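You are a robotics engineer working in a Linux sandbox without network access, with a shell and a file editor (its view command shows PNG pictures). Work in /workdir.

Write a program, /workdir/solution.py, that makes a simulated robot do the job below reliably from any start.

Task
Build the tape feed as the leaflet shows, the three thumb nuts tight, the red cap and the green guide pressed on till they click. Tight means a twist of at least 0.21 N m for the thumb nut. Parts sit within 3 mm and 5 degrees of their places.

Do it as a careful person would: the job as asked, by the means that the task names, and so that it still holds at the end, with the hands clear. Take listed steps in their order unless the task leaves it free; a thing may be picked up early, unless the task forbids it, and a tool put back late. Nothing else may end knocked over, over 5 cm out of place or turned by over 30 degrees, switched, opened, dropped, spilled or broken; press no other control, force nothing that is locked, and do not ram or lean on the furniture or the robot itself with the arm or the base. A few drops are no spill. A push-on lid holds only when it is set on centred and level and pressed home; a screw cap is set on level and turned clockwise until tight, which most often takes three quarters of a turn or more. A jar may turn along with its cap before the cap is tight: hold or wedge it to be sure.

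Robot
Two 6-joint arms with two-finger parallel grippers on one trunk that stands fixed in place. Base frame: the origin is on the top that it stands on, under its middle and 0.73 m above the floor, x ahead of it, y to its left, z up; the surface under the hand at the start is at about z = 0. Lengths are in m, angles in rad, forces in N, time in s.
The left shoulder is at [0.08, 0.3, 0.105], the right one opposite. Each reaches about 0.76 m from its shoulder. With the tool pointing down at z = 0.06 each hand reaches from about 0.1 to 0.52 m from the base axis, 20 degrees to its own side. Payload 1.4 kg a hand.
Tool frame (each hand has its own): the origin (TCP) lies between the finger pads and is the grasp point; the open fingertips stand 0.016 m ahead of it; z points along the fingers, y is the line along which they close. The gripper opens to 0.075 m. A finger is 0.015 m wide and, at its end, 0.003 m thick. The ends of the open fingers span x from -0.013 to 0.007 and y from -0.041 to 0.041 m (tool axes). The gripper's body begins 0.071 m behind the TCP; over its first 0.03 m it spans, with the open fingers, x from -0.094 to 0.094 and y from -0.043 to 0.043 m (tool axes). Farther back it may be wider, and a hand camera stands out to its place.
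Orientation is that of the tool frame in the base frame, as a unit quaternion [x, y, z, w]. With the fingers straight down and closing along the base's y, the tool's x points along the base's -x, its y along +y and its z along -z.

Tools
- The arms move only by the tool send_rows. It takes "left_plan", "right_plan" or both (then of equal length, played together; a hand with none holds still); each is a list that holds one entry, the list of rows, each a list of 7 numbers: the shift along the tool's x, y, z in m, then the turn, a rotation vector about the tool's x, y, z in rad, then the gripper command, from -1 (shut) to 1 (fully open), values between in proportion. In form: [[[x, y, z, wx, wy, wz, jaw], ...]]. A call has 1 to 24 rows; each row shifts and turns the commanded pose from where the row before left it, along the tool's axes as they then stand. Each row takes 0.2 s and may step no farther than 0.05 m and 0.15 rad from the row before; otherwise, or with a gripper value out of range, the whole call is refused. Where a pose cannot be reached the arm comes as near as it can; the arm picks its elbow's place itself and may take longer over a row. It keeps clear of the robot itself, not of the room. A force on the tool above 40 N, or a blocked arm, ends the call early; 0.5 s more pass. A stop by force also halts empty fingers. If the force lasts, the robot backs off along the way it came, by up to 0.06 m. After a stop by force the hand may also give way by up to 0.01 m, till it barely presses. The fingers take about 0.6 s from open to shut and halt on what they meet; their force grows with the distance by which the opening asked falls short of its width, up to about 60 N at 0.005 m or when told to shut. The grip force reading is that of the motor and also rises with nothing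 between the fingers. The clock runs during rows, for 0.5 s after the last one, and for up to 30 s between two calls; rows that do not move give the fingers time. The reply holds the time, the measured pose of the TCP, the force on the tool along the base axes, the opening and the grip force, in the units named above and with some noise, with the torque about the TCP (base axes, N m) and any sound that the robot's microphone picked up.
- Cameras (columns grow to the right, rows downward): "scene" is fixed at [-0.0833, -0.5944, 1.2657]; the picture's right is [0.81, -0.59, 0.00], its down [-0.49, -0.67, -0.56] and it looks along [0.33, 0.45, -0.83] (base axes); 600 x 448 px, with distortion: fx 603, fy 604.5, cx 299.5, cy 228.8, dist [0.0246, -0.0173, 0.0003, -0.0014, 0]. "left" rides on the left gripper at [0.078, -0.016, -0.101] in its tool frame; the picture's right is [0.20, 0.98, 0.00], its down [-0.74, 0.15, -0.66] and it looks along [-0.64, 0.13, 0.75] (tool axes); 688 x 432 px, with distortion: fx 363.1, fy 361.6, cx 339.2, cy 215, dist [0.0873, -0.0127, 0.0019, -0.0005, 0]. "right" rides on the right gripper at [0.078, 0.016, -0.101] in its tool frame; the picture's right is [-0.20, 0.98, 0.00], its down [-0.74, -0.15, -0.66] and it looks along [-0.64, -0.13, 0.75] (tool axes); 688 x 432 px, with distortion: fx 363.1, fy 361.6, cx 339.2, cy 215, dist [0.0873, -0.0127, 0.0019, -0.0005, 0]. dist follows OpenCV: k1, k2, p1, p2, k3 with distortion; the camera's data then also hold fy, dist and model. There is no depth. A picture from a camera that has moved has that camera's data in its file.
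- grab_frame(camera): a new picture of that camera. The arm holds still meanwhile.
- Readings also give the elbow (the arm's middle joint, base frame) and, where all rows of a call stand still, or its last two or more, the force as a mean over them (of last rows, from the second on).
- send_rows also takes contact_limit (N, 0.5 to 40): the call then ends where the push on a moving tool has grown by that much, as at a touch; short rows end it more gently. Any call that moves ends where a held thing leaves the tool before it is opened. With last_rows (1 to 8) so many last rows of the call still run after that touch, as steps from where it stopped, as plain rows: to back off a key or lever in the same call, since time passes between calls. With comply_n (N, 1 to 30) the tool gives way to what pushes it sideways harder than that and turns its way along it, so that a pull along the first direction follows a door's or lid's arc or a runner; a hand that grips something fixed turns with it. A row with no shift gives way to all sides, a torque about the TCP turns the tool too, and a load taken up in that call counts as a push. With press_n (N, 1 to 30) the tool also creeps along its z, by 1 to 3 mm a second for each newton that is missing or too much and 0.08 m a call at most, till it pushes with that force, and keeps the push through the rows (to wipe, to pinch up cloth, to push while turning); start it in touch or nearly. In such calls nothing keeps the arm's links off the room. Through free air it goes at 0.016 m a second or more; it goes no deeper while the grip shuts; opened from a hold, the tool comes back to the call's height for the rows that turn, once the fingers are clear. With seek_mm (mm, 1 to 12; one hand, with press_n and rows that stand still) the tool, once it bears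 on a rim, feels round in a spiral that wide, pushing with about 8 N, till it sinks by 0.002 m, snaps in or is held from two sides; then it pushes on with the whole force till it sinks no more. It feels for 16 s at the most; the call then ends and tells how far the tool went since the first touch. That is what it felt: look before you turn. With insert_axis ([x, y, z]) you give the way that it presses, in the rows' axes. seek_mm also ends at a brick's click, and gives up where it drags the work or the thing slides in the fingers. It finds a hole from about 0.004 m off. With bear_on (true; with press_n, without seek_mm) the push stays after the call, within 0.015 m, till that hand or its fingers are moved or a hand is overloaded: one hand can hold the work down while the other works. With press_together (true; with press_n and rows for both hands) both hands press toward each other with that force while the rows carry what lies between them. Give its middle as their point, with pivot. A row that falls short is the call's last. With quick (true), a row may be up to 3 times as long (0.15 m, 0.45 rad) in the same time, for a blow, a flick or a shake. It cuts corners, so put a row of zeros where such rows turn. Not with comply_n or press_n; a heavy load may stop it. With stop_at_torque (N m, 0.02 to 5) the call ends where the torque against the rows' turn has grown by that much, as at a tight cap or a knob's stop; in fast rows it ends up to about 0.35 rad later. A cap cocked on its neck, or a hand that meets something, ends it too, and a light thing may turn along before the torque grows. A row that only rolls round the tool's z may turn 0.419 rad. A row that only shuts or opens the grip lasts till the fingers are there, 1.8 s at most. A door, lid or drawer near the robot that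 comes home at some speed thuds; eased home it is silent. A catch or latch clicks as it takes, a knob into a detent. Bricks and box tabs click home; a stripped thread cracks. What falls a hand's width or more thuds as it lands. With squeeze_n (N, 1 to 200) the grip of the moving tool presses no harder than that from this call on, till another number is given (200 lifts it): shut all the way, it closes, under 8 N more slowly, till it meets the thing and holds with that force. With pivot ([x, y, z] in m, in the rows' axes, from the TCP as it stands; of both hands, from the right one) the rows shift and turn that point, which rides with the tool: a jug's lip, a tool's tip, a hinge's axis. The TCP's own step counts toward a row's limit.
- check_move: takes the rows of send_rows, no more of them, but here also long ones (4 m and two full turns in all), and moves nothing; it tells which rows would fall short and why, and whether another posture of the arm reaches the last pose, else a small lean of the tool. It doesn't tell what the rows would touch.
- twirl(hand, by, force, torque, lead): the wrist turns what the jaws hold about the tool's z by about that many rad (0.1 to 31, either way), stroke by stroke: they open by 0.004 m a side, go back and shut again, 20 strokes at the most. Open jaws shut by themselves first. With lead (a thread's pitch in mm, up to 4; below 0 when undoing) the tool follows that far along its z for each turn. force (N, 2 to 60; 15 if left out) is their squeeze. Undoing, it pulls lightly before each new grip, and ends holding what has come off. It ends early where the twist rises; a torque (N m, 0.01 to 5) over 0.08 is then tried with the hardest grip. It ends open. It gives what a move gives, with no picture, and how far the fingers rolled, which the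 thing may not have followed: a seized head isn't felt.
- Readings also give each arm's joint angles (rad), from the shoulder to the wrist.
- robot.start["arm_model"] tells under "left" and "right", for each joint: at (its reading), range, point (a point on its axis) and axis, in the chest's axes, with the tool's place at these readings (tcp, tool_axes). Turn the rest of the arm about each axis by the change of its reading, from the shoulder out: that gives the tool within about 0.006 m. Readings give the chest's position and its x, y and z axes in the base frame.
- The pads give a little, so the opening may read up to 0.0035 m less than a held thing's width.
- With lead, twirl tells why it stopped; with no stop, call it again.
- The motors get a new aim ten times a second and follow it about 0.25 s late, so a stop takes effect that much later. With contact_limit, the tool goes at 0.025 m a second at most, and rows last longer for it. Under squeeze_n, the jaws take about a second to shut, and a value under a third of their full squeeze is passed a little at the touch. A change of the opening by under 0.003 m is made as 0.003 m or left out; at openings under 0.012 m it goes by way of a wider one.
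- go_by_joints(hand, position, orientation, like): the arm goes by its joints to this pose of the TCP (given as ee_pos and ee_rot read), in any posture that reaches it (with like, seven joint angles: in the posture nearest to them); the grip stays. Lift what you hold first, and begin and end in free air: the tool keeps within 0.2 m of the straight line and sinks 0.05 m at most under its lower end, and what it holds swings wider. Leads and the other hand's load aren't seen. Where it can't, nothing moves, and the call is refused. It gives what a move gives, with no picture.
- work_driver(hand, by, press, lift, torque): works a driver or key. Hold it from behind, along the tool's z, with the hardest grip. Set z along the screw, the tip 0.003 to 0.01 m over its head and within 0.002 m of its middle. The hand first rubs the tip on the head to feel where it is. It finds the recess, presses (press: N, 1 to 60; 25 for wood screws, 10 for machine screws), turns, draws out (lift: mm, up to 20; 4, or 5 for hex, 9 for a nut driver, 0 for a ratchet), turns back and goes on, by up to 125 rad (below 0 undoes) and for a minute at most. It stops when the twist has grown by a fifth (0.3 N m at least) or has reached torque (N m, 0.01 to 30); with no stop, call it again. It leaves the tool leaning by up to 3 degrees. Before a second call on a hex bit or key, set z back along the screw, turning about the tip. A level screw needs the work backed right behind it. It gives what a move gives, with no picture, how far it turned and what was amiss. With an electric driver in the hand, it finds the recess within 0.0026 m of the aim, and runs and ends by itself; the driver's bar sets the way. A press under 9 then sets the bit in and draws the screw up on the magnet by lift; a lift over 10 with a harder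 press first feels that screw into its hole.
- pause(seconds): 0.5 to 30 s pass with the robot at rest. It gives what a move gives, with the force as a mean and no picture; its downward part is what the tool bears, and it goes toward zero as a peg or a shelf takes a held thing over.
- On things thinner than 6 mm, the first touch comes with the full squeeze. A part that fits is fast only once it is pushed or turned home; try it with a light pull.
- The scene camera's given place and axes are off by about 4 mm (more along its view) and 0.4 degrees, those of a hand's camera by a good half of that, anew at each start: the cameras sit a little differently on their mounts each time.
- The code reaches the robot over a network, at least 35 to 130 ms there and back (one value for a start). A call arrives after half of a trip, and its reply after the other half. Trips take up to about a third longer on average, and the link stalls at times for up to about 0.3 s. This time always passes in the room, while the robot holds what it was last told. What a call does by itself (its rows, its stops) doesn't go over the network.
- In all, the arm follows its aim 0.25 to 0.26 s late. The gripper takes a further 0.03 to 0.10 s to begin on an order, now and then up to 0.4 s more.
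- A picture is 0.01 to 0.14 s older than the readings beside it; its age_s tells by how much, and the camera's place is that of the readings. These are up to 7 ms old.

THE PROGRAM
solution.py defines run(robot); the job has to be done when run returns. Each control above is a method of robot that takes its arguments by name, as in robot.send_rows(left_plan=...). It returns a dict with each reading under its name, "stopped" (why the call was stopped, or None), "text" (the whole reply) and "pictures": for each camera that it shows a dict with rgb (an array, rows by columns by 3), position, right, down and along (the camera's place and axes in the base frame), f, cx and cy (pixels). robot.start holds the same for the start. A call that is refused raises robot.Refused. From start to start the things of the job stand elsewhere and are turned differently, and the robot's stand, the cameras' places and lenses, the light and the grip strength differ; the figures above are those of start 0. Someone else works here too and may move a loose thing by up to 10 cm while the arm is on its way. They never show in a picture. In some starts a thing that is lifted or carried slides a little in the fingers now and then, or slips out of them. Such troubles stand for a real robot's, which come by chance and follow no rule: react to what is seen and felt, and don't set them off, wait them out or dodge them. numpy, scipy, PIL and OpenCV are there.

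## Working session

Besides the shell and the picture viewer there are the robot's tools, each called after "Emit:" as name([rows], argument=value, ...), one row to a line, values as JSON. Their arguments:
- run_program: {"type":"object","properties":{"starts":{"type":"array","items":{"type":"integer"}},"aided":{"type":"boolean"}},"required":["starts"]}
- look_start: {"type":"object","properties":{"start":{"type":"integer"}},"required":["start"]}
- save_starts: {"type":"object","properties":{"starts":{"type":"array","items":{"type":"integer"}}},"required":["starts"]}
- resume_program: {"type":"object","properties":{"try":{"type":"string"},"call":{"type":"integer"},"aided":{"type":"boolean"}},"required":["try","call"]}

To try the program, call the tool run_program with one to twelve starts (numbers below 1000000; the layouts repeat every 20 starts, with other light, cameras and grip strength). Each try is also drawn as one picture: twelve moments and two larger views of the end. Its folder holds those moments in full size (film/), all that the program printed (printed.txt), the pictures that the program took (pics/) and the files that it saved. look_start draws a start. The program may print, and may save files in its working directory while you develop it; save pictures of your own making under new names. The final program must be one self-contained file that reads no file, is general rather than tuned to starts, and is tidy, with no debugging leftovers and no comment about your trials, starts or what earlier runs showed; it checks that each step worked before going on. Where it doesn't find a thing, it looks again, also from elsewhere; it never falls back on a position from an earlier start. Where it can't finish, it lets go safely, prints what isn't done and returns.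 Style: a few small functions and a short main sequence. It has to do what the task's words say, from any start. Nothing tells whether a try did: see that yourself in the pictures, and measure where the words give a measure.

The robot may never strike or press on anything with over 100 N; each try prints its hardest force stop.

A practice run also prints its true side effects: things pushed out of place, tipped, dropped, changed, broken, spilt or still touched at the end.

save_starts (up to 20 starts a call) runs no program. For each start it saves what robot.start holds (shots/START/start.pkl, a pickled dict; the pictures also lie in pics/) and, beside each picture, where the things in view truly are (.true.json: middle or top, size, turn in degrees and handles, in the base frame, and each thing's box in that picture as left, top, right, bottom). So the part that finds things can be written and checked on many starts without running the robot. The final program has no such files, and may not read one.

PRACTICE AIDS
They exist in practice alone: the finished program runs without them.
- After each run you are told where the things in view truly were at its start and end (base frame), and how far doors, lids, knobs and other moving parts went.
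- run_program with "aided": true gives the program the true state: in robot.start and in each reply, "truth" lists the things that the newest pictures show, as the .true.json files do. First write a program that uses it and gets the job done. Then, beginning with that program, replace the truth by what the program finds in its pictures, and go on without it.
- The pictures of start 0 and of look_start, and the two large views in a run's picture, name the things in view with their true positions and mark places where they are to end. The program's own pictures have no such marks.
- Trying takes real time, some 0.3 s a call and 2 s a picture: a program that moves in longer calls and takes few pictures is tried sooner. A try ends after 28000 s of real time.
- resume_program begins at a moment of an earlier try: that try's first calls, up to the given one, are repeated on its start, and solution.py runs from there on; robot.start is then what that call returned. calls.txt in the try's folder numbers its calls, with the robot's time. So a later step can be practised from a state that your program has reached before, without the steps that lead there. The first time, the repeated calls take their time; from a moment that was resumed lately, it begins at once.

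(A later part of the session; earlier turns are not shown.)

```bash
cd /workdir; cat dev/src/00_head.py dev/src/10_geom.py dev/src/20_shapes.py
```

```text
"""Builds the tape feed with two arms, guided by the hand cameras."""
import itertools
from contextlib import suppress
from copy import deepcopy
from dataclasses import dataclass, replace

import cv2
import numpy as np
from numpy.linalg import norm
from scipy.optimize import least_squares
from scipy.spatial import ConvexHull
from scipy.spatial.transform import Rotation

# ---------------------------------------------------------------- poses and solids

MM = 0.001
DEG = np.pi / 180
EYE = np.eye(4)


def pose(place=(0, 0, 0), turn=(0, 0, 0)):
    """4 x 4 pose from a place and a rotation vector or matrix."""
    out = np.eye(4)
    turn = np.asarray(turn, float)
    out[:3, :3] = turn if turn.ndim == 2 else cv2.Rodrigues(turn)[0]
    out[:3, 3] = place
    return out


def inv(a):
    return pose(-a[:3, 3] @ a[:3, :3], a[:3, :3].T)


def step(twist):
    return pose(twist[:3], twist[3:])


def twist(a, b):
    """Shift and turn, in the axes of a, that lead from a to b."""
    d = inv(a) @ b
    return np.r_[d[:3, 3], Rotation.from_matrix(d[:3, :3]).as_rotvec()]


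def unit(vectors):
    return vectors / (norm(vectors, axis=-1, keepdims=True) + 1e-12)


def carry(a, points):
    return points @ a[:3, :3].T + a[:3, 3]


def raised(a, height):
    return pose((0, 0, height)) @ a


def pointing(place, yaw, tilt):
    """Tool pose with the fingers down, swung by tilt towards the heading yaw."""
    return pose(place, (0, 0, yaw)) @ pose(turn=(0, np.pi - tilt, 0))


def lean(a):
    """Angle between the z axis of a pose and the vertical."""
    return np.arccos(np.clip(a[2, 2], -1, 1))


class Solid:
    """Convex body given by its corners in mm, with sample points along its edges."""

    def __init__(self, corners, holes=(), rounded=False, bore=0):
        self.corners, self.bore, self.hue = np.array(corners, float) * MM, bore * MM, (np.nan, np.nan)
        hull = ConvexHull(self.corners)
        self.planes = np.unique(hull.equations.round(7), axis=0)
        self.middle = (self.corners.min(0) + self.corners.max(0)) / 2
        self.radius = norm(self.corners - self.middle, axis=1).max()
        rows = []
        for i, others in enumerate(hull.neighbors):
            for k, j in enumerate(others):
                one, two = hull.equations[[i, j], :3]
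                if i < j and one @ two < 0.9999:
                    a, b = self.corners[np.delete(hull.simplices[i], k)]
                    n = int(np.ceil(norm(b - a) / max(2 * MM, self.radius / 50)))
                    crease = one @ two < 0.5 and not rounded
                    rows += [np.r_[a + (b - a) * (m + 0.5) / n, (b - a) / n, one, two, crease] for m in range(n)]
        for x, y, z, radius, side in holes:
            rim = np.array(circle(radius, z, (x, y))) * MM
            rows += [np.r_[(a + b) / 2, b - a, 0, 0, side, 0, 0, side, 1]
                     for a, b in zip(rim, np.roll(rim, 1, 0))]
        self.edges = np.array(rows)

    def outline(self, eye):
        """Rows (point, piece of edge) of the contours and creases that face the eye."""
        ray = eye - self.edges[:, :3]
        one = (ray * self.edges[:, 6:9]).sum(1) > 0
        two = (ray * self.edges[:, 9:12]).sum(1) > 0
        return self.edges[(one != two) | (one & (self.edges[:, 12] > 0)), :6]

    def distance(self, points):
        return (points @ self.planes[:, :3].T + self.planes[:, 3]).max(1)

    def skin(self, spacing):
        """Points all over the surface."""
        low, high = self.corners.min(0), self.corners.max(0)
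        grid = np.array(list(itertools.product(*(np.arange(a, b + spacing, spacing) for a, b in zip(low, high)))))
        sides = grid @ self.planes[:, :3].T + self.planes[:, 3]
        grid = (grid - sides.max(1)[:, None] * self.planes[sides.argmax(1), :3])[np.abs(sides.max(1)) < spacing / 2]
        points = np.vstack([self.corners, self.edges[:, :3], grid[self.distance(grid) < 1e-6]])
        return points[np.unique(np.rint(points / spacing * 1.5), axis=0, return_index=True)[1]]

    def hides(self, points, eye, margin):
        """Which points lie behind the solid, grown by margin, as seen from the eye."""
        a = points @ self.planes[:, :3].T + self.planes[:, 3] - margin
        b = self.planes[:, :3] @ eye + self.planes[:, 3] - margin
        cut = a / np.where(a == b, 1e-12, a - b)
        enters = np.where(a > 0, np.where(b > 0, np.inf, cut), 0).max(1)
        return enters < np.where((a <= 0) & (b > 0), cut, 1).min(1)


def circle(radius, z, at=(0, 0), sides=40):
    angles = np.arange(sides) * 2 * np.pi / sides
    radius /= np.cos(np.pi / sides)
    return [(at[0] + radius * np.cos(a), at[1] + radius * np.sin(a), z) for a in angles]


def disc(radius, foot, top, bore=0, chamfer=0, at=(0, 0), faces=(1, -1)):
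    rims = circle(radius, foot, at) + circle(radius - chamfer, top, at)
    if chamfer:
        rims += circle(radius, top - chamfer, at)
    return Solid(rims, [(*at, top if s > 0 else foot, bore, s) for s in faces if bore], bore=bore)


def box(xs, ys, zs, holes=()):
    return Solid(list(itertools.product(xs, ys, zs)), holes)


def joined(*solids):
    """Solids of one colour, without the edges along which they meet."""
    for solid, other in itertools.permutations(solids, 2):
        solid.edges = solid.edges[other.distance(solid.edges[:, :3]) > 0.1 * MM]
    return list(solids)


def placed(solids, where=EYE):
    return [(solid, where) for solid in solids]


class Terrain:
    """Height map, in cells of 1 mm, of some bodies and of another terrain under them."""
    HALF = np.array([500, 750])

    def __init__(self, bodies, under=None):
        self.maps = {0: under.maps[0].copy() if under else np.zeros(2 * self.HALF, np.float32)}
        for solid, where in bodies:
            corners = self.cells(carry(where, solid.corners))
            window = tuple(slice(a, b + 1) for a, b in zip(corners.min(0), corners.max(0)))
            points = (np.moveaxis(np.mgrid[window], 0, -1) - self.HALF) * MM
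            planes = solid.planes @ inv(where)
            up = planes[:, 2] > -1e-6
            levels = -(points @ planes[:, :2].T + planes[:, 3]) / np.where(up, np.maximum(planes[:, 2], 1e-6), planes[:, 2])
            top, foot = levels[..., up].min(2), levels[..., ~up].max(2)
            solid_there = (top > foot) & (norm(carry(inv(where), np.dstack([points, top]))[..., :2], axis=2) >= solid.bore)
            self.maps[0][window] = np.maximum(self.maps[0][window], top * solid_there)

    def cells(self, points):
        return np.clip(np.rint(points[..., :2] / MM).astype(int) + self.HALF, 0, 2 * self.HALF - 1)

    def height(self, points, margin=0):
        """The greatest height within margin mm of each point."""
        if margin not in self.maps:
            self.maps[margin] = cv2.dilate(self.maps[0], cv2.getStructuringElement(cv2.MORPH_ELLIPSE, (2 * margin + 1,) * 2))
        cells = self.cells(points)
        return self.maps[margin][cells[..., 0], cells[..., 1]]

    def headroom(self, points, margin=0):
        """How far the points may sink before they touch."""
        return (points[:, 2] - self.height(points, margin)).min()



# ---------------------------------------------------------------- the work and the hand, in mm

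# Colours as log(red / green), log(blue / green) and log brightness against the wood.
PAINTS = {"wood": (0.13, -0.25, 0), "table": (-0.23, -0.15, -0.42), "plate": (-0.07, 0.07, -0.47),
          "light": (0, 0, 0.3), "black": (0, 0.03, -1.0), "blue": (-0.45, 0.47, -0.5), "brass": (0.23, -0.95, -0.4),
          "brown": (0.47, -0.35, -0.75), "rust": (0.8, -0.36, -0.8), "red": (0.98, -0.02, -0.5), "green": (-0.46, -0.34, -0.4)}
SHADED = {"wood": (0.19, -0.33, -0.7), "table": (-0.26, -0.18, -0.9), "light": (0, -0.06, -0.2)}

# All poses are given in the frame of the base plate, which lies on the table under the plate's middle.
DECK = 21
BOARD = box((-84.5, 190), (-470, 470), (0, 9.2))
PLATE = box((-64.8, 64.8), (-171.5, 171.5), (9.2, DECK))
BOARD.hue, PLATE.hue = PAINTS["wood"][:2], PAINTS["plate"][:2]
SOCKET = box((-10.3, 10.3), (-162.3, -141.7), (DECK, 32.6))
PINS = {"spindle": (0, 108, 80.3), "far pillar": (0, 22, 77), "near pillar": (0, -118, 77),
        "far pin": (11, -13, 69.9), "middle pin": (-11, -48, 75.8), "near pin": (11, -83, 69.9)}
FIXTURE = [BOARD, PLATE, SOCKET, *(disc(3.97, DECK, z, chamfer=1.3, at=(x, y)) for x, y, z in PINS.values())]
STAND = [box((50, 186), (-410, -220), (9.2, 15)), *(box((52, 118), (y - 4, y + 4), (15, 25)) for y in (-260, -370)),
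         *(disc(3.5, 15, 33, at=(160, y)) for y in (-255, -315))]
LEAFLET = Solid([(x, y, z) for x, z in ((197, 0), (350, 272), (400, 0)) for y in (-221, 211)])
# In the robot's own frame: the camera's pole and the feet of the arms.
FEET = [disc(55, 0, 500), *(solid for y in (-300, 300) for solid in
                            (box((20, 92), (y - 105, y + 105), (0, 8)), disc(45, 0, 120, at=(60, y))))]

# Cross sections of a finger in the tool's frame: z, back and front x, inner and outer y.
SECTIONS = [(16, -1.9, 6.1, 0, 2.5), (14, -7.1, 6.1, 0, 3.2), (-11.3, -29.4, 6.1, 0.8, 7.6),
            (-53.2, -67.7, 6.1, 3.9, 25.1), (-58, -100, 8, 3, 29), (-75, -100, 8, 3, 29)]
FINGERS = {side: joined(*(Solid([(x, side * y, z) for z, *rest in pair for x in rest[:2] for y in rest[2:]], rounded=True)
                          for pair in zip(SECTIONS, SECTIONS[1:]))) for side in (1, -1)}
PALM = [box((-94, 10), (-50, 50), (-101, -71)), disc(34, -210, -101, at=(-44, 0)),
        Solid([(x, y, z) for x, z in ((-10, -101), (-10, -150), (87, -92), (101, -108), (75, -140)) for y in (-35, 35)])]
WRIST = box((-140, -44), (-32, 32), (-200, -132))       # the motor there does not roll with the hand
PAD = pose((0, 0, 0.01))


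def fingers(width, tool=EYE, sections=5):
    return [(solid, tool @ pose((0, side * width / 2, 0))) for side in (1, -1) for solid in FINGERS[side][:sections]]


def spins(count, tilt=0.0, span=2 * np.pi):
    return [pose(turn=(0, 0, yaw)) @ pose(turn=(tilt, 0, 0)) for yaw in np.arange(count) * span / count]


@dataclass(eq=False)
class Kind:
    """A sort of part. Its solids stand on z = 0; a part's pose is that of its middle."""
    name: str
    solids: list
    paints: tuple       # its colours, the main one first
    rests: list         # the attitudes in which it can lie on level ground
    alike: list         # turns that leave it the same
    width: float        # between the fingers, in mm
    pinch: tuple        # x and z of the point between the pads, which close along x, in mm
    count: int = 1
    squeeze: float = 55     # N

    def __post_init__(self):
        self.height = max(solid.corners[:, 2].max() for solid in self.solids)
        self.foot = pose((0, 0, -self.height / 2))
        for solid in self.solids[:2] if len(self.paints) > 1 else self.solids:
            solid.hue = PAINTS[self.paints[0]][:2]
        self.skin = carry(self.foot, np.vstack([solid.skin(max(3 * MM, solid.radius / 12)) for solid in self.solids]))
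        self.radius = norm(self.skin, axis=1).max()
        self.alike = np.array(self.alike)
        pinch = np.array([self.pinch[0], 0, self.pinch[1]]) * MM
        self.grasps = {(side, n): self.foot @ pointing(pinch, side * np.pi / 2, n * 11.5 * DEG) @ inv(PAD)
                       for side in ((1, -1) if pinch[0] or len(self.alike) == 1 else (1,)) for n in range(-13, 14)}


UPRIGHT, UPENDED, LYING = [EYE], spins(1, np.pi), spins(12, np.pi / 2)
ROUND = spins(24)
ROD = dict(rests=UPRIGHT + LYING[:6], alike=ROUND + spins(24, np.pi))
ROLLER_SOLIDS = [disc(14.95, 24, 26, 4.45, faces=[1]), disc(14.95, 0, 2, 4.45, faces=[-1]), disc(12.45, 2, 24)]
ROLLER_SOLIDS[2].edges = joined(*map(deepcopy, ROLLER_SOLIDS))[2].edges

SPACER = Kind("spacer", [disc(8.88, 0, 10, 4.45)], ("brass",), **ROD, width=18, pinch=(0, 8), count=3)
RING = Kind("brake ring", [disc(19, 0, 10, 4.45)], ("brown",), **ROD, width=38, pinch=(0, 8), squeeze=30)
PLATTER = Kind("platter", joined(disc(7.8, 3, 19, 4.45, faces=[1]), disc(58, 0, 3)), ("light",), UPRIGHT, ROUND, 16, (0, 12))
REEL = Kind("reel", [disc(50, 0, 19, 28)], ("light",), UPRIGHT, ROD["alike"], 24, (38, 13), squeeze=30)
COVER = Kind("cover", joined(disc(12.9, 15, 29, 4.2, faces=[1]), disc(52, 12.5, 15), disc(24, 0, 12.5)), ("blue",),
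             UPRIGHT, ROUND, 26, (0, 23.5))
ROLLER = Kind("guide roller", ROLLER_SOLIDS, ("light", "rust"), **ROD, width=30, pinch=(0, 23), count=2)
RUBBER = replace(ROLLER, name="rubber roller", count=1)
SLEEVE = Kind("sleeve", [disc(7.9, 0, 38, 4.45)], ("black",), **ROD, width=16, pinch=(0, 30), count=2)
BRIDGE = Kind("bridge", [box((-22, 22), (-84, 84), (0, 8), [(x, y + 48, 8, 4.5, 1) for x, y, _ in list(PINS.values())[1:]])],
              ("light",), spins(24), UPRIGHT, 44, (0, 7.5))
NUT = Kind("thumb nut", joined(disc(14.45, 5, 14, 4.2, faces=[1]), disc(9, 0, 5, 4.2, faces=[-1])), ("brass",),
           UPRIGHT + UPENDED, ROUND, 29, (0, 11), count=3)
CAP = Kind("red cap", [disc(7.8, 0, 16, 4, chamfer=3, faces=[-1])], ("red", "rust"),
           UPRIGHT + UPENDED + LYING + spins(12, 0.75 * np.pi), ROUND, 16, (0, 9))
GUIDE = Kind("green guide", [box((-13, 13), (-9, 9), (10, 20)), box((-5, 5), (-5, 5), (0, 10)),
                             box((2.5, 7.5), (-8, 8), (20, 36)), box((-7.5, -2.5), (-8, 8), (20, 36))], ("green",),
             spins(18, np.pi / 2), spins(2), 26, (0, 19))
KINDS = [PLATTER, BRIDGE, REEL, ROLLER, COVER, RING, NUT, SPACER, CAP, GUIDE, SLEEVE]
FAST = (NUT, CAP, GUIDE)        # these are screwed or pressed on


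@dataclass(eq=False)
class Part:
    kind: Kind
    pose: np.ndarray
    score: float = 0

    @property
    def bodies(self):
        return placed(self.kind.solids, self.pose @ self.kind.foot)

    @property
    def place(self):
        return self.pose[:3, 3]
```

```bash
cd /workdir; cat dev/src/30_vision.py dev/src/40_arm.py
```

```text
# ---------------------------------------------------------------- pictures


class View:
    """A picture, the pose of its camera, and the solids of the hand that took it."""

    def __init__(self, picture, gain=1):
        axes = np.array([picture[k] for k in ("right", "down", "along")]).T
        self.read = pose(picture["position"], Rotation.from_matrix(axes).as_matrix())
        self.camera = self.read
        self.focal = np.array([picture["f"], picture.get("fy", picture["f"])])
        self.centre = np.array([picture["cx"], picture["cy"]])
        self.dist = np.array(picture.get("dist", np.zeros(5)), float)
        self.rgb = cv2.GaussianBlur(np.float32(picture["rgb"] * gain), (0, 0), 0.6)
        self.size = np.array(self.rgb.shape[1::-1]) * (1, 0.8)       # below that the palm hides all
        self.hand = []

    def project(self, points):
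        x, y, z = np.moveaxis(carry(inv(self.camera), points), -1, 0)
        x, y = x / np.maximum(z, 1e-3), y / np.maximum(z, 1e-3)
        k1, k2, p1, p2, k3 = self.dist
        r = np.minimum(x * x + y * y, 3)
        bulge = 1 + r * (k1 + r * (k2 + r * k3))
        bent = [x * bulge + 2 * p1 * x * y + p2 * (r + 2 * x * x),
                y * bulge + 2 * p2 * x * y + p1 * (r + 2 * y * y)]
        return np.stack(bent, -1) * self.focal + self.centre

    def cast(self, pixels, height):
        """The points at that height which the pixels show."""
        flat = (np.reshape(pixels, (-1, 1, 2)) - self.centre) / self.focal
        flat = cv2.undistortPoints(flat, np.eye(3), self.dist)[:, 0]
        rays = np.c_[flat, np.ones(len(flat))] @ self.camera[:3, :3].T
        return self.camera[:3, 3] + rays * (height - self.camera[2, 3]) / np.minimum(rays[:, 2:], -1e-3)

    def sample(self, pixels):
        return cv2.remap(self.rgb, np.float32(pixels), None, cv2.INTER_LINEAR, borderMode=cv2.BORDER_REPLICATE)

    def grid(self, stride):
        """Evenly spread pixels that the hand does not cover."""
        pixels = np.mgrid[4:self.size[0]:stride, 4:self.size[1]:stride].reshape(2, -1).T
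        return pixels[self.sees(self.cast(pixels, 0))]

    def sees(self, points, bodies=()):
        """Which points are in the picture and hidden neither by the hand nor by the bodies."""
        eye = self.camera[:3, 3]
        pixels = self.project(points)
        seen = ((pixels > 3) & (pixels < self.size - 4)).all(1) & ((points - eye) @ self.camera[:3, 2] > 0.02)
        rays = (points - eye) / norm(points - eye, axis=1)[:, None]
        for margin, group in ((0.7 * MM, self.hand), (-0.2 * MM, bodies)):
            for solid, where in group:
                near = seen & (norm(np.cross(carry(where, solid.middle) - eye, rays), axis=1) < solid.radius + MM)
                if near.any():
                    back = inv(where)
                    seen[near] = ~solid.hides(carry(back, points[near]), carry(back, eye), margin)
        return seen

    def outline(self, bodies, blockers=()):
        """Points on the visible edges of the bodies, the piece of edge that each stands for, and its hue."""
        rows = []
        for solid, where in bodies:
            edges = solid.outline(carry(inv(where), self.camera[:3, 3]))
            rows.append(np.c_[carry(where, edges[:, :3]), edges[:, 3:] @ where[:3, :3].T,
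                              np.tile(solid.hue, (len(edges), 1))])
        rows = np.vstack(rows)
        rows = rows[self.sees(rows[:, :3], [*bodies, *blockers])]
        return rows[:, :3], rows[:, 3:6], rows[:, 6:]

    def edges(self, points, pieces, hues, reach):
        """For each point: the edge's normal, its length, and the offset and contrast of the picture's edge."""
        pixels = self.project(points)
        along = self.project(points + pieces / 2) - self.project(points - pieces / 2)
        length = norm(along, axis=1) + 1e-9
        along /= length[:, None]
        normal = along[:, ::-1] * (1, -1)
        offsets = np.arange(-reach - 1.5, reach + 1.6, 0.5)
        line = pixels[:, None] + offsets[:, None] * normal[:, None]
        colour = sum(self.sample(line + s * along[:, None]) for s in (-1, 0, 1)) / 765
        logs = np.log(colour + 0.012)
        strange = norm(logs[..., ::2] - logs[..., 1:2] - hues[:, None], axis=2) / (0.2 + 0.35 * norm(hues, axis=1)[:, None])
        belongs = np.nan_to_num(np.exp(-np.minimum(strange[:, 6:], strange[:, :-6]) ** 4), nan=1)
        colour = 2 * colour - colour.mean(2, keepdims=True)
        slope = norm(colour[:, 4:] - colour[:, :-4], axis=2)
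        before, at, after, offsets = slope[:, :-2], slope[:, 1:-1], slope[:, 2:], offsets[3:-3]
        peaks = belongs * at * (at > before) * (at >= after) * np.exp(-0.5 * (offsets / reach) ** 2)
        best = np.arange(len(points)), peaks.argmax(1)
        shift = (before - after)[best] / np.minimum((before + after - 2 * at)[best], -1e-9) / 4
        contrast = peaks[best] / (colour.mean((1, 2)) + 0.1)
        bleed = 0.35 * np.tanh((logs[:, 6:] - logs[:, :-6]).mean(2)[best] / 2)       # light spills into the dark side
        return normal, np.minimum(length, 4), offsets[best[1]] + np.clip(shift, -0.3, 0.3) + bleed, contrast


@dataclass
class Match:
    shift: np.ndarray       # twist in the frame of the fit
    spread: np.ndarray      # its covariance
    support: float          # share of the visible outline that lies on an edge
    length: float           # length of the visible outline in pixels


def fit(bodies, frame, spread, view, blockers=(), reach=6):
    """Shifts the bodies, by a twist in frame with that prior covariance, onto the edges in the view."""
    shift, prior = np.zeros(6), np.linalg.inv(spread)
    for reach in (*np.geomspace(reach, 2, 3 + (reach > 10)).round(), 2):
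        moved = frame @ step(shift)
        points, pieces, hues = view.outline([(solid, moved @ inv(frame) @ where) for solid, where in bodies], blockers)
        if not len(points):
            return Match(np.zeros(6), spread, 0, 0)
        normal, length, offset, contrast = view.edges(points, pieces, hues, reach)
        local, pixels = carry(inv(moved), points), view.project(points)
        slopes = np.array([((view.project(carry(moved @ step(d), local)) - pixels) * normal).sum(1) / 1e-5
                           for d in np.eye(6) * 1e-5]).T
        trust = length * np.clip(contrast / 0.3 - 0.15, 0, 1) / 6
        trust *= min(1, 60 / (trust.sum() + 1e-9))
        change = np.zeros(6)
        for scale in np.geomspace(reach, 0.3 * reach, 5):
            weight = trust / (1 + ((offset - slopes @ change) / scale) ** 2) ** 2
            normal = slopes.T @ (slopes * weight[:, None]) + prior
            change = np.linalg.solve(normal, slopes.T @ (weight * offset) - prior @ shift)
        shift = twist(frame, moved @ step(change))
    hits = (np.abs(offset - slopes @ change) < 1) * np.clip(contrast / 0.12 - 0.4, 0, 1)
    return Match(shift, np.linalg.inv(normal), hits @ length / length.sum(), length.sum())


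def spread_of(mm, degrees):
    return np.diag(np.r_[np.broadcast_to(mm, 3) * MM, np.broadcast_to(degrees, 3) * DEG] ** 2)


# ---------------------------------------------------------------- the arms

OPEN = 0.075
LAG = np.array([3.5, 8, 7, 4.5, 4.5, 4]) * 1e-3     # by which friction keeps a moving joint behind its aim
# Standard deviations of what the readings miss: joint zeros, sag, play, the stand, the tool, and a local rest.
UNKNOWN = np.r_[[0.03] * 6, [0.02] * 6, [0.003] * 6, 0.01, 0.01, 0.004, 0.01, 0.01, 0.02,
                [0.0007] * 3, [0.003] * 3, [0.0005] * 3, [0.002] * 3]
FLIP = np.diag([-1.0, 1, -1])


class Setback(Exception):
    """A step did not work; it is planned anew from what is seen."""


class Chain:
    """Kinematics of an arm: a swing, three joints in one plane, the wrist's yaw and its roll."""

    def __init__(self, model, chest):
        at, self.limits, points, axes = (np.delete(model[k], 2, 0) for k in ("at", "range", "point", "axis"))
        wrist = points[5] + axes[5] * ((points[4] - points[5]) @ axes[5])
        flat = [complex(p[2], norm((p - points[0])[:2])) for p in (*points[1:4], wrist)]
        self.foot = points[0] * (1, 1, 0) + chest
        self.shoulder = flat[0]
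        self.links = np.diff(flat) * np.exp(-1j * np.cumsum(at[1:4]))
        self.limits += (0.025, -0.025)
        self.limits[2, 0] = 0.3 - np.angle(self.links[1] / self.links[0])
        self.wrist = np.array(model["tool_axes"]) @ (wrist - model["tcp"])

    def forward(self, q):
        flat = self.shoulder + self.links @ np.exp(1j * np.cumsum(q[1:4]))
        swing = pose(self.foot, (0, 0, -q[0])) @ pose((flat.imag, 0, flat.real), (0, q[1:4].sum() - np.pi, 0))
        hand = pose(turn=(q[4] - np.pi / 2, 0, 0)) @ pose(turn=(0, 0, q[5])) @ pose(-FLIP @ self.wrist, FLIP)
        return swing @ hand

    def joints(self, tool):
        """Joint angles for one pose or many; out of reach, those of the stretched arm."""
        x, y, z = (tool[..., :3, :3] @ self.wrist + tool[..., :3, 3] - self.foot).T
        swing = -np.arctan2(y, x)
        rows = (tool[..., :3, :3] @ FLIP).T
        level = (rows[:, 0] + 1j * rows[:, 1]) * np.exp(1j * swing)
        pitch = np.arctan2(level[2].real, rows[2, 2]) + np.pi
        upper, fore, last = self.links
        span = z + 1j * np.hypot(x, y) - self.shoulder - last * np.exp(1j * pitch)
        bend = (abs(span) ** 2 - abs(upper) ** 2 - abs(fore) ** 2) / (2 * abs(upper * fore))
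        elbow = np.arccos(np.clip(bend, -1, 1)) - np.angle(fore / upper)
        lift = np.angle(span / (upper + fore * np.exp(1j * elbow)))
        return np.array([swing, lift, elbow, pitch - lift - elbow, np.arccos(np.clip(level[2].imag, -1, 1)),
                         np.arctan2(level[0].imag, level[1].imag)]).T

    def slack(self, q):
        return np.minimum(q - self.limits[:, 0], self.limits[:, 1] - q).min(-1)

    def levers(self, q):
        """The torque of the hand's weight about each joint, as a share of the largest."""
        heights = [carry(self.forward(q + d), np.array([-0.02, 0, -0.13]))[2] for d in np.eye(7, 6) * 1e-4]
        return (heights[:6] - heights[6]) / 1e-4 / 0.3


class Arm:
    """An arm with its camera. A Kalman filter learns from every picture where the tool truly is."""

    def __init__(self, robot, side):
        self.robot, self.side = robot, side
        self.chain = Chain(robot.start["arm_model"][side], robot.start["chest position"])
        self.error, self.doubt = np.zeros(len(UNKNOWN)), np.diag(UNKNOWN ** 2)
        self.base, self.jaw, self.bias = EYE, OPEN, np.zeros(6)
        self.kind = self.hold = None        # of the held part, and its pose in the tool's frame
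        self.note(robot.start)
        self.command = self.seen_at = self.q
        view = View(robot.start["pictures"][side])
        self.mount = self.told_mount = view.camera = inv(self.chain.forward(self.q)) @ view.read
        match = fit(fingers(self.width, sections=3), self.mount, spread_of(2.5, 0.3), view, reach=12)
        self.mount = view.camera = self.mount @ inv(step(match.shift))
        grey = np.array([carry(where, solid.middle) for solid, where in fingers(self.width, sections=3)[2::3]])
        grey = view.project(grey)[:, None] + np.mgrid[-15:16:3, -15:16:3].reshape(2, -1).T
        self.gain = 45 / np.median(view.sample(grey), axis=(0, 1))

    def note(self, reply):
        turn = Rotation.from_quat(reply[f"{self.side}_ee_rot"]).as_matrix()
        self.q = self.chain.joints(pose(reply[f"{self.side}_ee_pos"], turn))
        self.width, self.twist = reply[f"{self.side}_width"], reply[f"{self.side}_torque"][2]
        self.reply = reply
        return reply

    def posture(self):
        """The joint readings, and to which side the motors take up their play."""
        return self.q, np.clip((self.command - self.q) / 0.005, -1, 1)

    def actual(self, q, play, error):
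        q = q + error[:6] + error[6:12] * self.chain.levers(q) + error[12:18] * play
        return self.base @ step(error[18:24]) @ self.chain.forward(q) @ step(error[24:30] + error[30:])

    @property
    def tool(self):
        return self.actual(*self.posture(), self.error)

    def held(self, tool):
        return [Part(self.kind, tool @ self.hold)] if self.kind else []

    def rough_joints(self, tools):
        error = self.error
        tools = inv(self.base @ step(error[18:24])) @ tools @ inv(step(error[24:30] + error[30:]))
        return self.chain.joints(tools) - error[:6]

    def joints(self, tool):
        """The joint readings at which the tool truly has that pose, or comes near it."""
        q = self.rough_joints(tool)
        return np.clip(q - self.error[6:12] * self.chain.levers(q), *self.chain.limits.T)

    def snap(self):
        view = View(self.robot.grab_frame(camera=self.side)["pictures"][self.side], self.gain)
        self.q = self.chain.joints(view.read @ inv(self.told_mount))
        view.arm, view.posture, view.width = self, self.posture(), self.width
        return self.aim(view)

    def aim(self, view):
        view.tool = self.actual(*view.posture, self.error)
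        view.camera, view.hand = view.tool @ self.mount, fingers(view.width, view.tool)
        return view

    def learn(self, view, measure):
        """Corrects the tool's pose in the view; measure turns its covariance into a Match of the world."""
        fade = np.ones(len(UNKNOWN))
        fade[30:] = np.exp(-norm(view.posture[0] - self.seen_at) / 0.4)
        self.error, self.seen_at = self.error * fade, view.posture[0]
        self.doubt = self.doubt * np.outer(fade, fade) + np.diag((1 - fade ** 2) * UNKNOWN ** 2)
        tool = self.aim(view).tool
        slopes = np.array([twist(tool, self.actual(*view.posture, self.error + d))
                           for d in np.eye(len(UNKNOWN)) * 1e-5]).T / 1e-5
        spread = slopes @ self.doubt @ slopes.T
        match = measure(spread)
        gain = self.doubt @ slopes.T @ np.linalg.inv(spread)
        self.error = self.error + gain @ twist(step(match.shift), EYE)
        self.doubt = self.doubt - gain @ (spread - match.spread) @ gain.T
        self.aim(view)
        return match

    def align(self, view, landmarks, blockers=()):
        def measure(spread):
            reach = np.clip(1000 * np.sqrt(spread.diagonal() @ (16, 16, 16, 0.3, 0.3, 0.3)), 5, 20)
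            return fit(landmarks, view.tool, spread, view, blockers, reach)
        return self.learn(view, measure)

    def send(self, rows, **options):
        for i in range(0, len(rows), 24):
            plan = [[*map(float, row), 2 * self.jaw / OPEN - 1] for row in rows[i:i + 24]]
            reply = self.note(self.robot.send_rows(**{f"{self.side}_plan": [plan]}, **options))
            if reply["stopped"] or "press_n" in options or any("out of reach" in key for key in reply):
                self.command = self.q
                if reply["stopped"] and "stop_at_torque" not in options:
                    raise Setback(reply["stopped"])
                break
        return self.reply

    def play(self, aims, hold=2, pace=1.0, **options):
        """Leads the command through the joint aims."""
        rows = []
        for aim in aims:
            for n in itertools.count(1):
                way = [self.chain.forward(q) for q in np.linspace(self.command, aim, n + 1)]
                steps = np.array([twist(a, b) for a, b in zip(way, way[1:])])
                if (norm(steps.reshape(-1, 2, 3), axis=2) < np.array([0.04, 0.14]) * pace).all():
                    break
            rows += list(steps)
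            self.command = aim
        return self.send(rows + [np.zeros(6)] * hold, **options)

    def reset(self):
        """Makes the command known again: it drifts while the arm waits, and some calls move it."""
        tool = self.chain.forward(self.q)
        with suppress(self.robot.Refused):
            self.note(self.robot.go_by_joints(hand=self.side, position=tool[:3, 3].tolist(),
                                              orientation=Rotation.from_matrix(tool[:3, :3]).as_quat().tolist(),
                                              like=self.reply[f"{self.side}_joint angles"]))
            self.command, self.bias = self.chain.joints(tool), np.zeros(6)

    def follow(self, tools, **options):
        """Moves the tool through poses that lie close together, leading each joint by its lag."""
        aims = np.array([self.joints(tool) for tool in tools]) + self.bias
        moves = np.diff(aims, axis=0)
        lead = np.clip(5 * moves / (np.abs(moves).max(1, keepdims=True) + 1e-9), -1, 1)
        led = aims[1:] + lead * (LAG - self.error[12:18])
        return self.play([*led, led[-1], led[-1], aims[-1]], hold=0, **options)

    def slide(self, start, goal, pace=0.5):
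        way = twist(start, goal)
        n = int(max(norm(way[:3]) / 0.012, norm(way[3:]) / 0.1)) + 1
        self.follow([start @ step(way * i / n) for i in range(n + 1)], pace=pace)

    def rise(self, height):
        self.slide(self.tool, raised(self.tool, height))

    def settle(self, goal, within=0.5 * MM, tries=5):
        """Shakes the joints free of their friction until the tool rests at the goal."""
        aim = self.joints(goal)
        for _ in range(tries):
            if norm((goal - self.tool)[:3, 3] * (1, 1, 0.35)) < within:
                break
            self.play([aim + self.bias + 2 * LAG * s for s in (1, -0.85, 0.7, -0.55, 0.4, -0.2, 0)])
            self.bias = self.bias + 0.5 * (aim - self.q)

    def grip(self, width, **options):
        self.jaw = min(width, OPEN)
        return self.send([np.zeros(6)] * 2, **options)

    def push(self, force, rows):
        """Presses straight down; tells whether something clicked."""
        reply = self.send([np.zeros(6)] * rows, press_n=force, insert_axis=(-self.tool[2, :3]).tolist())
        return "click" in reply["text"]

    def overview(self, swing):
        """Joint angles at which the camera looks down from high up, the arm swung outward by some degrees."""
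        s = 1 if self.side == "left" else -1
        return np.array([-s * swing * DEG, 0.12, 1.62, 1.3, np.pi / 2 - 0.5 * s, 1.42 * s])

    def sweep(self):
        """Stops at postures from which the camera sees this arm's half of the table, then parks."""
        for swing in np.arange(92 if self.side == "left" else 50, -35, -21):
            self.play([self.overview(swing)])
            yield
        self.play([self.overview(70)])
```

```bash
cd /workdir; cat dev/src/50_find.py dev/src/55_parts.py dev/src/60_bench.py dev/src/70_plan.py
```

```text
# ---------------------------------------------------------------- finding the things


def find_fixture(views):
    """The fixture's pose and a rough correction of each arm's tool, from where the views show wood."""
    arms = list(dict.fromkeys(view.arm for view in views))
    pixels = [view.grid(14) for view in views]
    colours = [view.sample(grid[None])[0] + 1 for view, grid in zip(views, pixels)]
    wood = np.clip(np.log(np.vstack(colours)) @ (4, 0, -4) - 0.4, 0, 1)
    scale = np.r_[0.1, 0.2, 0.2, [0.015] * 3, [0.06] * 3, [0.015] * 3, [0.06] * 3]

    def misfit(x, blur):
        shifts = dict(zip(arms, x[3:].reshape(2, 6)))
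        for view in views:
            view.camera = inv(pose((*x[:2], 0), (0, 0, x[2]))) @ view.tool @ step(shifts[view.arm]) @ view.arm.mount
        points = np.vstack([view.cast(grid, 0.013) for view, grid in zip(views, pixels)])
        board, plate = (np.tanh(np.maximum(s.corners.min(0) - points, points - s.corners.max(0))[:, :2].max(1) / blur)
                        for s in (BOARD, PLATE))
        return np.r_[(plate - board) / 2 - wood, x[2:] / scale[2:]]

    starts = [np.r_[x, y, yaw, np.zeros(12)] for x in (0.25, 0.31, 0.37) for y in np.arange(-0.25, 0.3, 0.05)
              for yaw in (-0.2, 0, 0.2)]
    x = min(starts, key=lambda x: norm(misfit(x, 0.03)))
    for blur in (0.025, 0.01, 0.004):
        x = least_squares(misfit, x, x_scale=scale, args=[blur], ftol=1e-3).x
    return pose((*x[:2], 0), (0, 0, x[2])), dict(zip(arms, x[3:].reshape(2, 6)))


def calibrate(views):
    """Finds the fixture and lets each arm learn its errors from the views."""
    fixture, guesses = find_fixture(views)
    for view in views:
        view.arm.base = inv(fixture)
        view.arm.aim(view)
    views = sorted(views, key=lambda view: -len(view.outline(placed([PLATE]))[0]))
    for arm, guess in guesses.items():
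        own = [view for view in views if view.arm is arm]
        arm.learn(own[0], lambda spread: Match(twist(step(guess), EYE), spread_of(5, 1), 1, 0))
        for doubt in (arm.doubt, arm.doubt):
            arm.doubt = doubt
            for view in own:
                view.match = arm.align(view, placed(FIXTURE), placed([LEAFLET]))
    return fixture


GROUND = Terrain(placed([BOARD, PLATE, *STAND[:3]]))


class Sight:
    """The paint at every few pixels of a view, where neither the hand nor the given bodies are in the way."""

    def __init__(self, view, bodies, stride=3):
        self.view, self.stride = view, stride
        self.pixels = np.mgrid[4:view.size[1] - 4:stride, 4:view.size[0] - 4:stride][::-1].transpose(1, 2, 0)
        self.points = view.cast(self.pixels, -5 * MM).reshape(*self.pixels.shape[:2], 3)
        self.open = (np.abs(self.points[..., :2] - (0.05, 0)) < (0.28, 0.6)).all(2)
        self.open[self.open] = view.sees(self.points[self.open], bodies)
        logs = np.log(view.sample(self.pixels) + 3)
        table = np.array([*PAINTS.values(), *SHADED.values()])
        width = 0.07 + 0.12 * norm(table[:, :2], axis=1)
        misfit = (norm(logs[..., None, ::2] - logs[..., None, 1:2] - table[:, :2], axis=3) / width) ** 2
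        hue = misfit[..., :len(PAINTS)].argmin(2)
        level = logs.mean(2) - np.median(np.r_[(logs.mean(2) - table[hue, 2])[self.open & (hue < 2)], 5.14])
        misfit += ((np.clip(level, -1.1, 0.3)[..., None] - table[:, 2]) / 0.25) ** 2 + 4 * np.log(width)
        on_plate = (np.abs(view.cast(self.pixels, 0.016)[:, :2]) < PLATE.corners.max(0)[:2] + 4 * MM).all(1).reshape(hue.shape)
        misfit[~on_plate, 2] += 9
        misfit[on_plate, -1] += 2
        self.paint = np.array([*PAINTS, *SHADED])[misfit.argmin(2)]

    def covered(self, part, points, margin=0):
        eye = self.view.camera[:3, 3]
        back = inv(part.bodies[0][1])
        points, eye = carry(back, points), carry(back, eye)
        return np.any([solid.hides(points, eye, margin) for solid in part.kind.solids], axis=0)

    def around(self, part, scale=1.3):
        """Index of some hundred samples round the part."""
        size = scale * part.kind.radius * self.view.focal[0] / max(norm(part.place - self.view.camera[:3, 3]), 0.05)
        middle, size = (self.view.project(part.place)[::-1] - 4) / self.stride, 1.25 * size / self.stride
        return tuple(slice(max(int(m - size), 0), max(int(m + size) + 2, 0), int(size / 14) + 1) for m in middle)

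    def compare(self, part):
        """How well the part's silhouette and paint agree, how much of it shows, and the shift from one to the other."""
        window = self.around(part)
        free = self.open[window]
        points, paint = self.points[window][free], self.paint[window][free]
        shape = self.covered(part, points) if len(points) else free[free]
        near = norm(np.cross(part.place - self.view.camera[:3, 3], unit(points - self.view.camera[:3, 3])), axis=1)
        eye, ends = (carry(inv(part.pose), p) for p in (self.view.camera[:3, 3], points))
        face = eye + (ends - eye) * ((np.sign(eye[2]) * part.kind.height / 2 - eye[2]) / (ends - eye)[:, 2:])
        solid = norm(face[:, :2], axis=1) >= part.kind.solids[0].bore
        shape, blob = shape & solid, np.isin(paint, part.kind.paints) & (near < 1.25 * part.kind.radius) & solid
        if not shape.any() or not blob.any():
            return 0, np.zeros(3), 0
        shift = (points[blob].mean(0) - points[shape].mean(0)) * (1 - part.place[2] / self.view.camera[2, 3])
        return (shape & blob).sum() / (shape | blob).sum(), shift, (paint[shape] == "rust").mean()

    def strike(self, part):
        """Leaves the part's silhouette out from now on."""
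        window = tuple(slice(s.start, s.stop) for s in self.around(part))
        free = self.open[window]
        if free.any():
            free[free.copy()] = ~self.covered(part, self.points[window][free], 1.2 * MM)


def rest(part):
    """Lowers or lifts the part onto the ground."""
    skin = part.kind.skin @ part.pose[:3, :3].T
    part.pose = raised(part.pose, (GROUND.height(part.place + 0.8 * skin) - part.place[2] - skin[:, 2]).max())
    return part


def downhill(place, radius):
    """Direction of the step in the ground near a place, or None."""
    offsets = np.array(circle(radius, 0))
    heights = GROUND.height(place + offsets)
    return unit((heights.mean() - heights) @ offsets) if np.ptp(heights) > MM else None


def refine(sight, part, blockers, reach=5):
    """The part fitted to the edges in the sight, with a score."""
    part = Part(part.kind, part.pose)
    level = min(norm(part.pose[2, :3] - turn[2, :3]) for turn in part.kind.rests) < 0.03
    spread = spread_of((3, 3, 0.7), (0.5, 0.5, 10)) if level else spread_of((3, 3, 2), 8)
    frame = pose(part.place)
    match = fit(part.bodies, frame, spread, sight.view, blockers, reach)
    part.pose = frame @ step(match.shift) @ inv(frame) @ part.pose
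    shown = sight.view.sees(carry(part.pose, part.kind.skin[::5]), blockers).mean()
    part.iou, part.support, part.shown = sight.compare(part)[0], match.support, shown
    overlap, _, rust = sight.compare(part)
    part.score = overlap * (0.3 + 0.7 * match.support) * (0.35 + 0.65 * shown) + 0.04 * level
    part.rust = rust
    if part.kind is ROLLER and rust > 0.006:
        part.kind = RUBBER
    return part


def guesses(sight, kind, pixel):
    """Poses of a kind near a pixel, rated by their silhouettes."""
    def slid(part, steps):
        for _ in range(steps):
            part.score, shift, _ = sight.compare(rest(part))
            part.pose = pose(shift) @ part.pose
        return part

    place = sight.view.cast(pixel, 0.01 + kind.height / 2)[0]
    first = slid(Part(kind, pose(place) @ kind.rests[0]), 4)
    if first.score < (0.12 if len(kind.rests) > 7 else 0.3):
        return []
    down = downhill(first.place, kind.radius)
    tips = [EYE] if down is None else [pose(turn=np.cross((0, 0, 1), down) * angle)
                                      for angle in np.arange(0, 1, 0.25) * min(1, 0.02 / kind.radius) ** 1.2]
    turns = [tip @ turn for tip in tips for turn in (kind.rests if tip is tips[0] or kind is GUIDE else kind.rests[:1])]
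    return [slid(Part(kind, pose(first.place) @ turn), 3) for turn in turns]


def detect(sight, kinds, blockers):
    """The parts of these kinds that the sight shows."""
    found = []
    for paint in dict.fromkeys(kind.paints[0] for kind in kinds):
        tried = np.zeros(sight.open.shape, np.uint8)
        for _ in range(12):
            mask = cv2.morphologyEx(np.uint8(sight.paint == paint), cv2.MORPH_CLOSE, np.ones((3, 3))) * sight.open
            depth = cv2.distanceTransform(mask, cv2.DIST_L2, 3) * (tried == 0)
            seed = np.unravel_index(depth.argmax(), depth.shape)
            if depth[seed] < 1.9:
                break
            cv2.circle(tried, tuple(map(int, seed[::-1])), int(2 * depth[seed] + 2), 1, -1)
            rated = [part for kind in kinds if kind.paints[0] == paint for part in guesses(sight, kind, sight.pixels[seed])]
            rated = sorted((part for part in rated if part.score > 0.4), key=lambda part: -part.score)[:6]
            best = max((refine(sight, part, blockers) for part in rated), key=lambda part: part.score, default=None)
            if best and best.score > 0.5:
                found.append(best)
                sight.strike(best)
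    return found


# ---------------------------------------------------------------- what is where

TIPS = np.vstack([solid.skin(3 * MM) for solid in FINGERS[1][:2]])
SHANKS = np.vstack([solid.skin(6 * MM) for solid in FINGERS[1][2:]])
BODY = np.vstack([solid.skin(12 * MM) for solid in PALM])
MOTOR = WRIST.skin(12 * MM)


def headroom(terrain, tool, roll, opening, wide=0):
    """How far a hand may sink before it comes too close to the terrain."""
    def both(points):
        points = points + (0, opening / 2, 0)
        return np.vstack([points, points * (1, -1, 1)])

    motor = pose((-0.044, 0, 0), (0, 0, roll)) @ pose((0.044, 0, 0))
    groups = ((both(TIPS), 2, 1.5), (both(SHANKS), 4, 2), (BODY, 9, 5), (carry(motor, MOTOR), 9, 5))
    return min(terrain.headroom(carry(tool, points), margin + wide) - gap * MM for points, margin, gap in groups)


def bodies_of(parts):
    return [body for part in parts for body in part.bodies]


def same_place(one, two):
    """Whether two sightings cannot be of different parts."""
    return any(solid.distance(carry(inv(where), a.place[None]))[0] < 0.45 * min(a.kind.height, a.kind.width * MM)
               for a, b in ((one, two), (two, one)) for solid, where in b.bodies)


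class Bench:
    """The arms, the parts that lie about, and those that are built in."""

    def __init__(self, robot):
        self.arms = [Arm(robot, "left"), Arm(robot, "right")]
        self.loose, self.built, self.last_seen = [], [], np.zeros(3)
        for arm in self.arms:
            arm.jaw = 0
            arm.reset()
            arm.play([arm.overview(30), arm.overview(70)])
        views = [arm.snap() for arm in self.arms for _ in arm.sweep()]
        self.fixed = placed([LEAFLET]) + placed(FEET, inv(calibrate(views)))
        self.ground = Terrain(placed(FIXTURE + STAND) + self.fixed)
        self.working = self.arms[-1]
        for view in views:
            self.review(view.arm.aim(view))

    def terrain(self, without=None):
        return Terrain(bodies_of(part for part in self.loose + self.built if part is not without), self.ground)

    def lacks(self, kind):
        return sum(part.kind is kind for part in self.loose + self.built) < kind.count

    def look(self, arm, held=()):
        """Takes a picture, from which the arm learns where it is and the bench where the parts are."""
        view = arm.snap()
        arm.align(view, placed(FIXTURE) + bodies_of(self.built), self.fixed + bodies_of([*self.loose, *held]))
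        return view

    def review(self, view):
        known = self.fixed + placed(FIXTURE[2:]) + bodies_of(self.built)
        sight, kept = Sight(view, known), []
        for part in sorted(self.loose, key=lambda part: -part.kind.radius):
            others = known + bodies_of(other for other in self.loose if other is not part)
            if view.sees(carry(part.pose, part.kind.skin[::5]), others).mean() > 0.4:
                fresh = refine(sight, part, others)
                if fresh.iou < 0.35:
                    continue
                part.score *= 0.9
                if fresh.iou * fresh.support < 0.7:
                    kept += [part, fresh]
                    continue
                part.pose, part.kind, part.score = fresh.pose, fresh.kind, max(part.score, fresh.score)
            kept.append(part)
            if part.score > 0.7:
                sight.strike(part)
        self.loose = []
        for part in sorted(kept + detect(sight, KINDS, known), key=lambda part: -part.score):
            twin = next((other for other in self.loose if same_place(part, other)), None)
            if not twin:
                self.loose.append(part)
            elif (twin.kind, part.kind) == (ROLLER, RUBBER):
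                twin.kind = RUBBER


# ---------------------------------------------------------------- planning

ROOMY, TIGHT, LET_GO = 16 * MM, 10 * MM, 7 * MM         # by how much the jaws are wider than the part


@dataclass(eq=False)
class Seat:
    """Where a part is to be put. From that far above, its pin or socket guides it."""
    kind: Kind
    pose: np.ndarray
    depth: float = 0

    def offset(self, part):
        """How far a part is beside the seat and above it, and by what angle it leans."""
        off = part.place - self.pose[:3, 3]
        return norm(off[:2]), off[2], min(lean(part.pose @ like) for like in part.kind.alike[[0, -1]])

    def bears(self, part):
        aside, above, leans = self.offset(part)
        return part.kind is self.kind and aside < 2.5 * MM and above < self.depth and leans < 12 * DEG

    def holds(self, part):
        aside, above, leans = self.offset(part)
        return aside < 2 * MM and abs(above) < 2.5 * MM and leans < 4 * DEG


@dataclass
class Stance:
    cost: float
    grasp: np.ndarray       # the tool's pose in the part's frame
    lift: float             # by how much the hand has to stay higher than that
    opening: float


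@dataclass
class Move:
    cost: float
    arm: Arm
    part: Part
    pick: Stance
    seat: Seat
    put: Stance


def stance(arm, terrain, thing, grasp, rise, lift_cost, most_lift, openings):
    """The easiest of the like ways to hold a part or a seat's part by that grasp, or None."""
    grasps = thing.kind.alike @ grasp
    tools = thing.pose @ grasps
    q = arm.rough_joints(tools)
    slack = np.minimum(arm.chain.slack(q), arm.chain.slack(arm.rough_joints(raised(tools, rise))) + 0.05)
    leans = np.arccos(np.clip(-tools[:, 2, 2], -1, 1))
    costs = np.clip(1 - slack / 0.3, 0, 1) ** 2 + leans ** 2 + 3 * np.abs(tools[:, 2, 1]) + 0.1 * np.abs(q - arm.q).max(1)
    costs[(slack < 0.06) | (leans > 64 * DEG)] = np.inf
    best = None
    for i in np.argsort(costs):
        if costs[i] >= (best.cost if best else np.inf):
            break
        for more, wide, extra in openings:
            opening = thing.kind.width * MM + more
            lift = max(0, -headroom(terrain, tools[i], q[i, 5], opening, wide))
            cost = costs[i] + extra + lift * lift_cost
            if lift <= most_lift and cost < (best.cost if best else np.inf):
                best = Stance(cost, grasps[i], lift, opening)
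            if not lift:
                break
    return best


def pick_stance(arm, terrain, part, grasp):
    return stance(arm, terrain, part, grasp, 0.03, 150, 3.5 * MM, [(ROOMY, 2, 0), (ROOMY, 0, 0.4), (TIGHT, 0, 1)])


def put_stance(arm, terrain, seat, grasp):
    most = max(seat.depth - 12 * MM, 0 if seat.kind is NUT else 3 * MM)
    return stance(arm, terrain, seat, grasp, seat.depth + 0.012, 40, most, [(LET_GO, 1, 0), (LET_GO, 0, 0.3)])


def spare_seats(terrain, part, near, *other_turns):
    """Free, level places to set the part down, in each attitude; the best come first."""
    spots = np.mgrid[-170:171:20, -440:441:20, 0:1].reshape(3, -1).T * MM
    rings = spots[:, None] + np.vstack([circle(r, 0, sides=24) for r in np.arange(0, part.kind.radius + 0.06, 0.008)])
    heights, radii = terrain.height(rings, 4), norm(rings[0] - spots[0], axis=1)
    uneven = (np.abs(heights - heights[:, :1]) > MM) & (radii < part.kind.radius + 8 * MM)
    free = np.where(heights > heights[:, :1] + 0.012, radii, 1).min(1) - part.kind.radius
    merit = np.minimum(free, 0.05) - 0.3 * norm(spots[:, :2] - near[:2], axis=1)
    chosen = []
    for i in np.argsort(-merit):
        if len(chosen) < 10 and heights[i, 0] < 0.012 and not uneven[i].any() and all(norm(spots[i] - s) > 0.05 for s in chosen):
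            chosen.append(spots[i])
    turns = [turn for turn in part.kind.rests if turn[2, 2] > -0.1]
    groups = [turn for turn in turns if turn[2, 2] > 0.9], [turn for turn in turns if turn[2, 2] <= 0.9], other_turns
    return [Seat(part.kind, rest(Part(part.kind, pose(spot) @ turn)).pose) for group in groups for spot in chosen for turn in group]


def plan(bench, part, seat):
    """The move that takes the part to its seat, or else to a spare one from where it can go on."""
    full, empty, grasps = bench.terrain(), bench.terrain(part), part.kind.grasps
    keys = [(arm, side, n) for arm in bench.arms for side, n in grasps]
    picks = {key: pick_stance(key[0], full, part, grasps[key[1:]]) for key in keys}
    puts = {key: put_stance(key[0], empty, seat, grasps[key[1:]]) for key in keys
            if abs(key[2]) < (1 if part.kind is NUT else 7)}

    def cheapest(part, goal, options):
        moves = [Move(pick.cost + put.cost + 0.04 * n * n, arm, part, pick, goal, put)
                 for (arm, _, n), pick, put in options if pick and put]
        return min(moves, key=lambda move: move.cost, default=None)

    def set_down(spare, arm, side, n):
        """A part that is let go with a small lean rights itself."""
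        for off in (0, -1, 1):
            if put := (side, n + off) in grasps and put_stance(arm, empty, spare, grasps[side, n + off]):
                return replace(put, cost=put.cost + 0.7 * abs(off), lift=max(put.lift, 0.2 * part.kind.radius * abs(off)))

    if seat.bears(part):
        return cheapest(part, seat, ((key, pick, pick) for key, pick in picks.items() if abs(key[2]) < 2))
    best = cheapest(part, seat, ((key, picks[key], put) for key, put in puts.items()))
    between = np.mean([carry(arm.base, arm.chain.foot + (0.2, 0, 0)) for arm in bench.arms], axis=0)
    for spare in spare_seats(empty, part, between) if not best or best.cost > 4 else ():
        onward = cheapest(part, seat, ((key, pick_stance(key[0], empty, spare, grasps[key[1:]]), put)
                                       for key, put in puts.items() if put))
        ahead = 2.5 + (onward.cost if onward else 20 + 3 * lean(spare.pose))
        if not best or ahead < best.cost:
            first = cheapest(part, spare, ((key, pick, set_down(spare, *key)) for key, pick in picks.items() if pick))
            if first and (not best or first.cost + ahead < best.cost):
                best = replace(first, cost=first.cost + ahead)
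    return best
```

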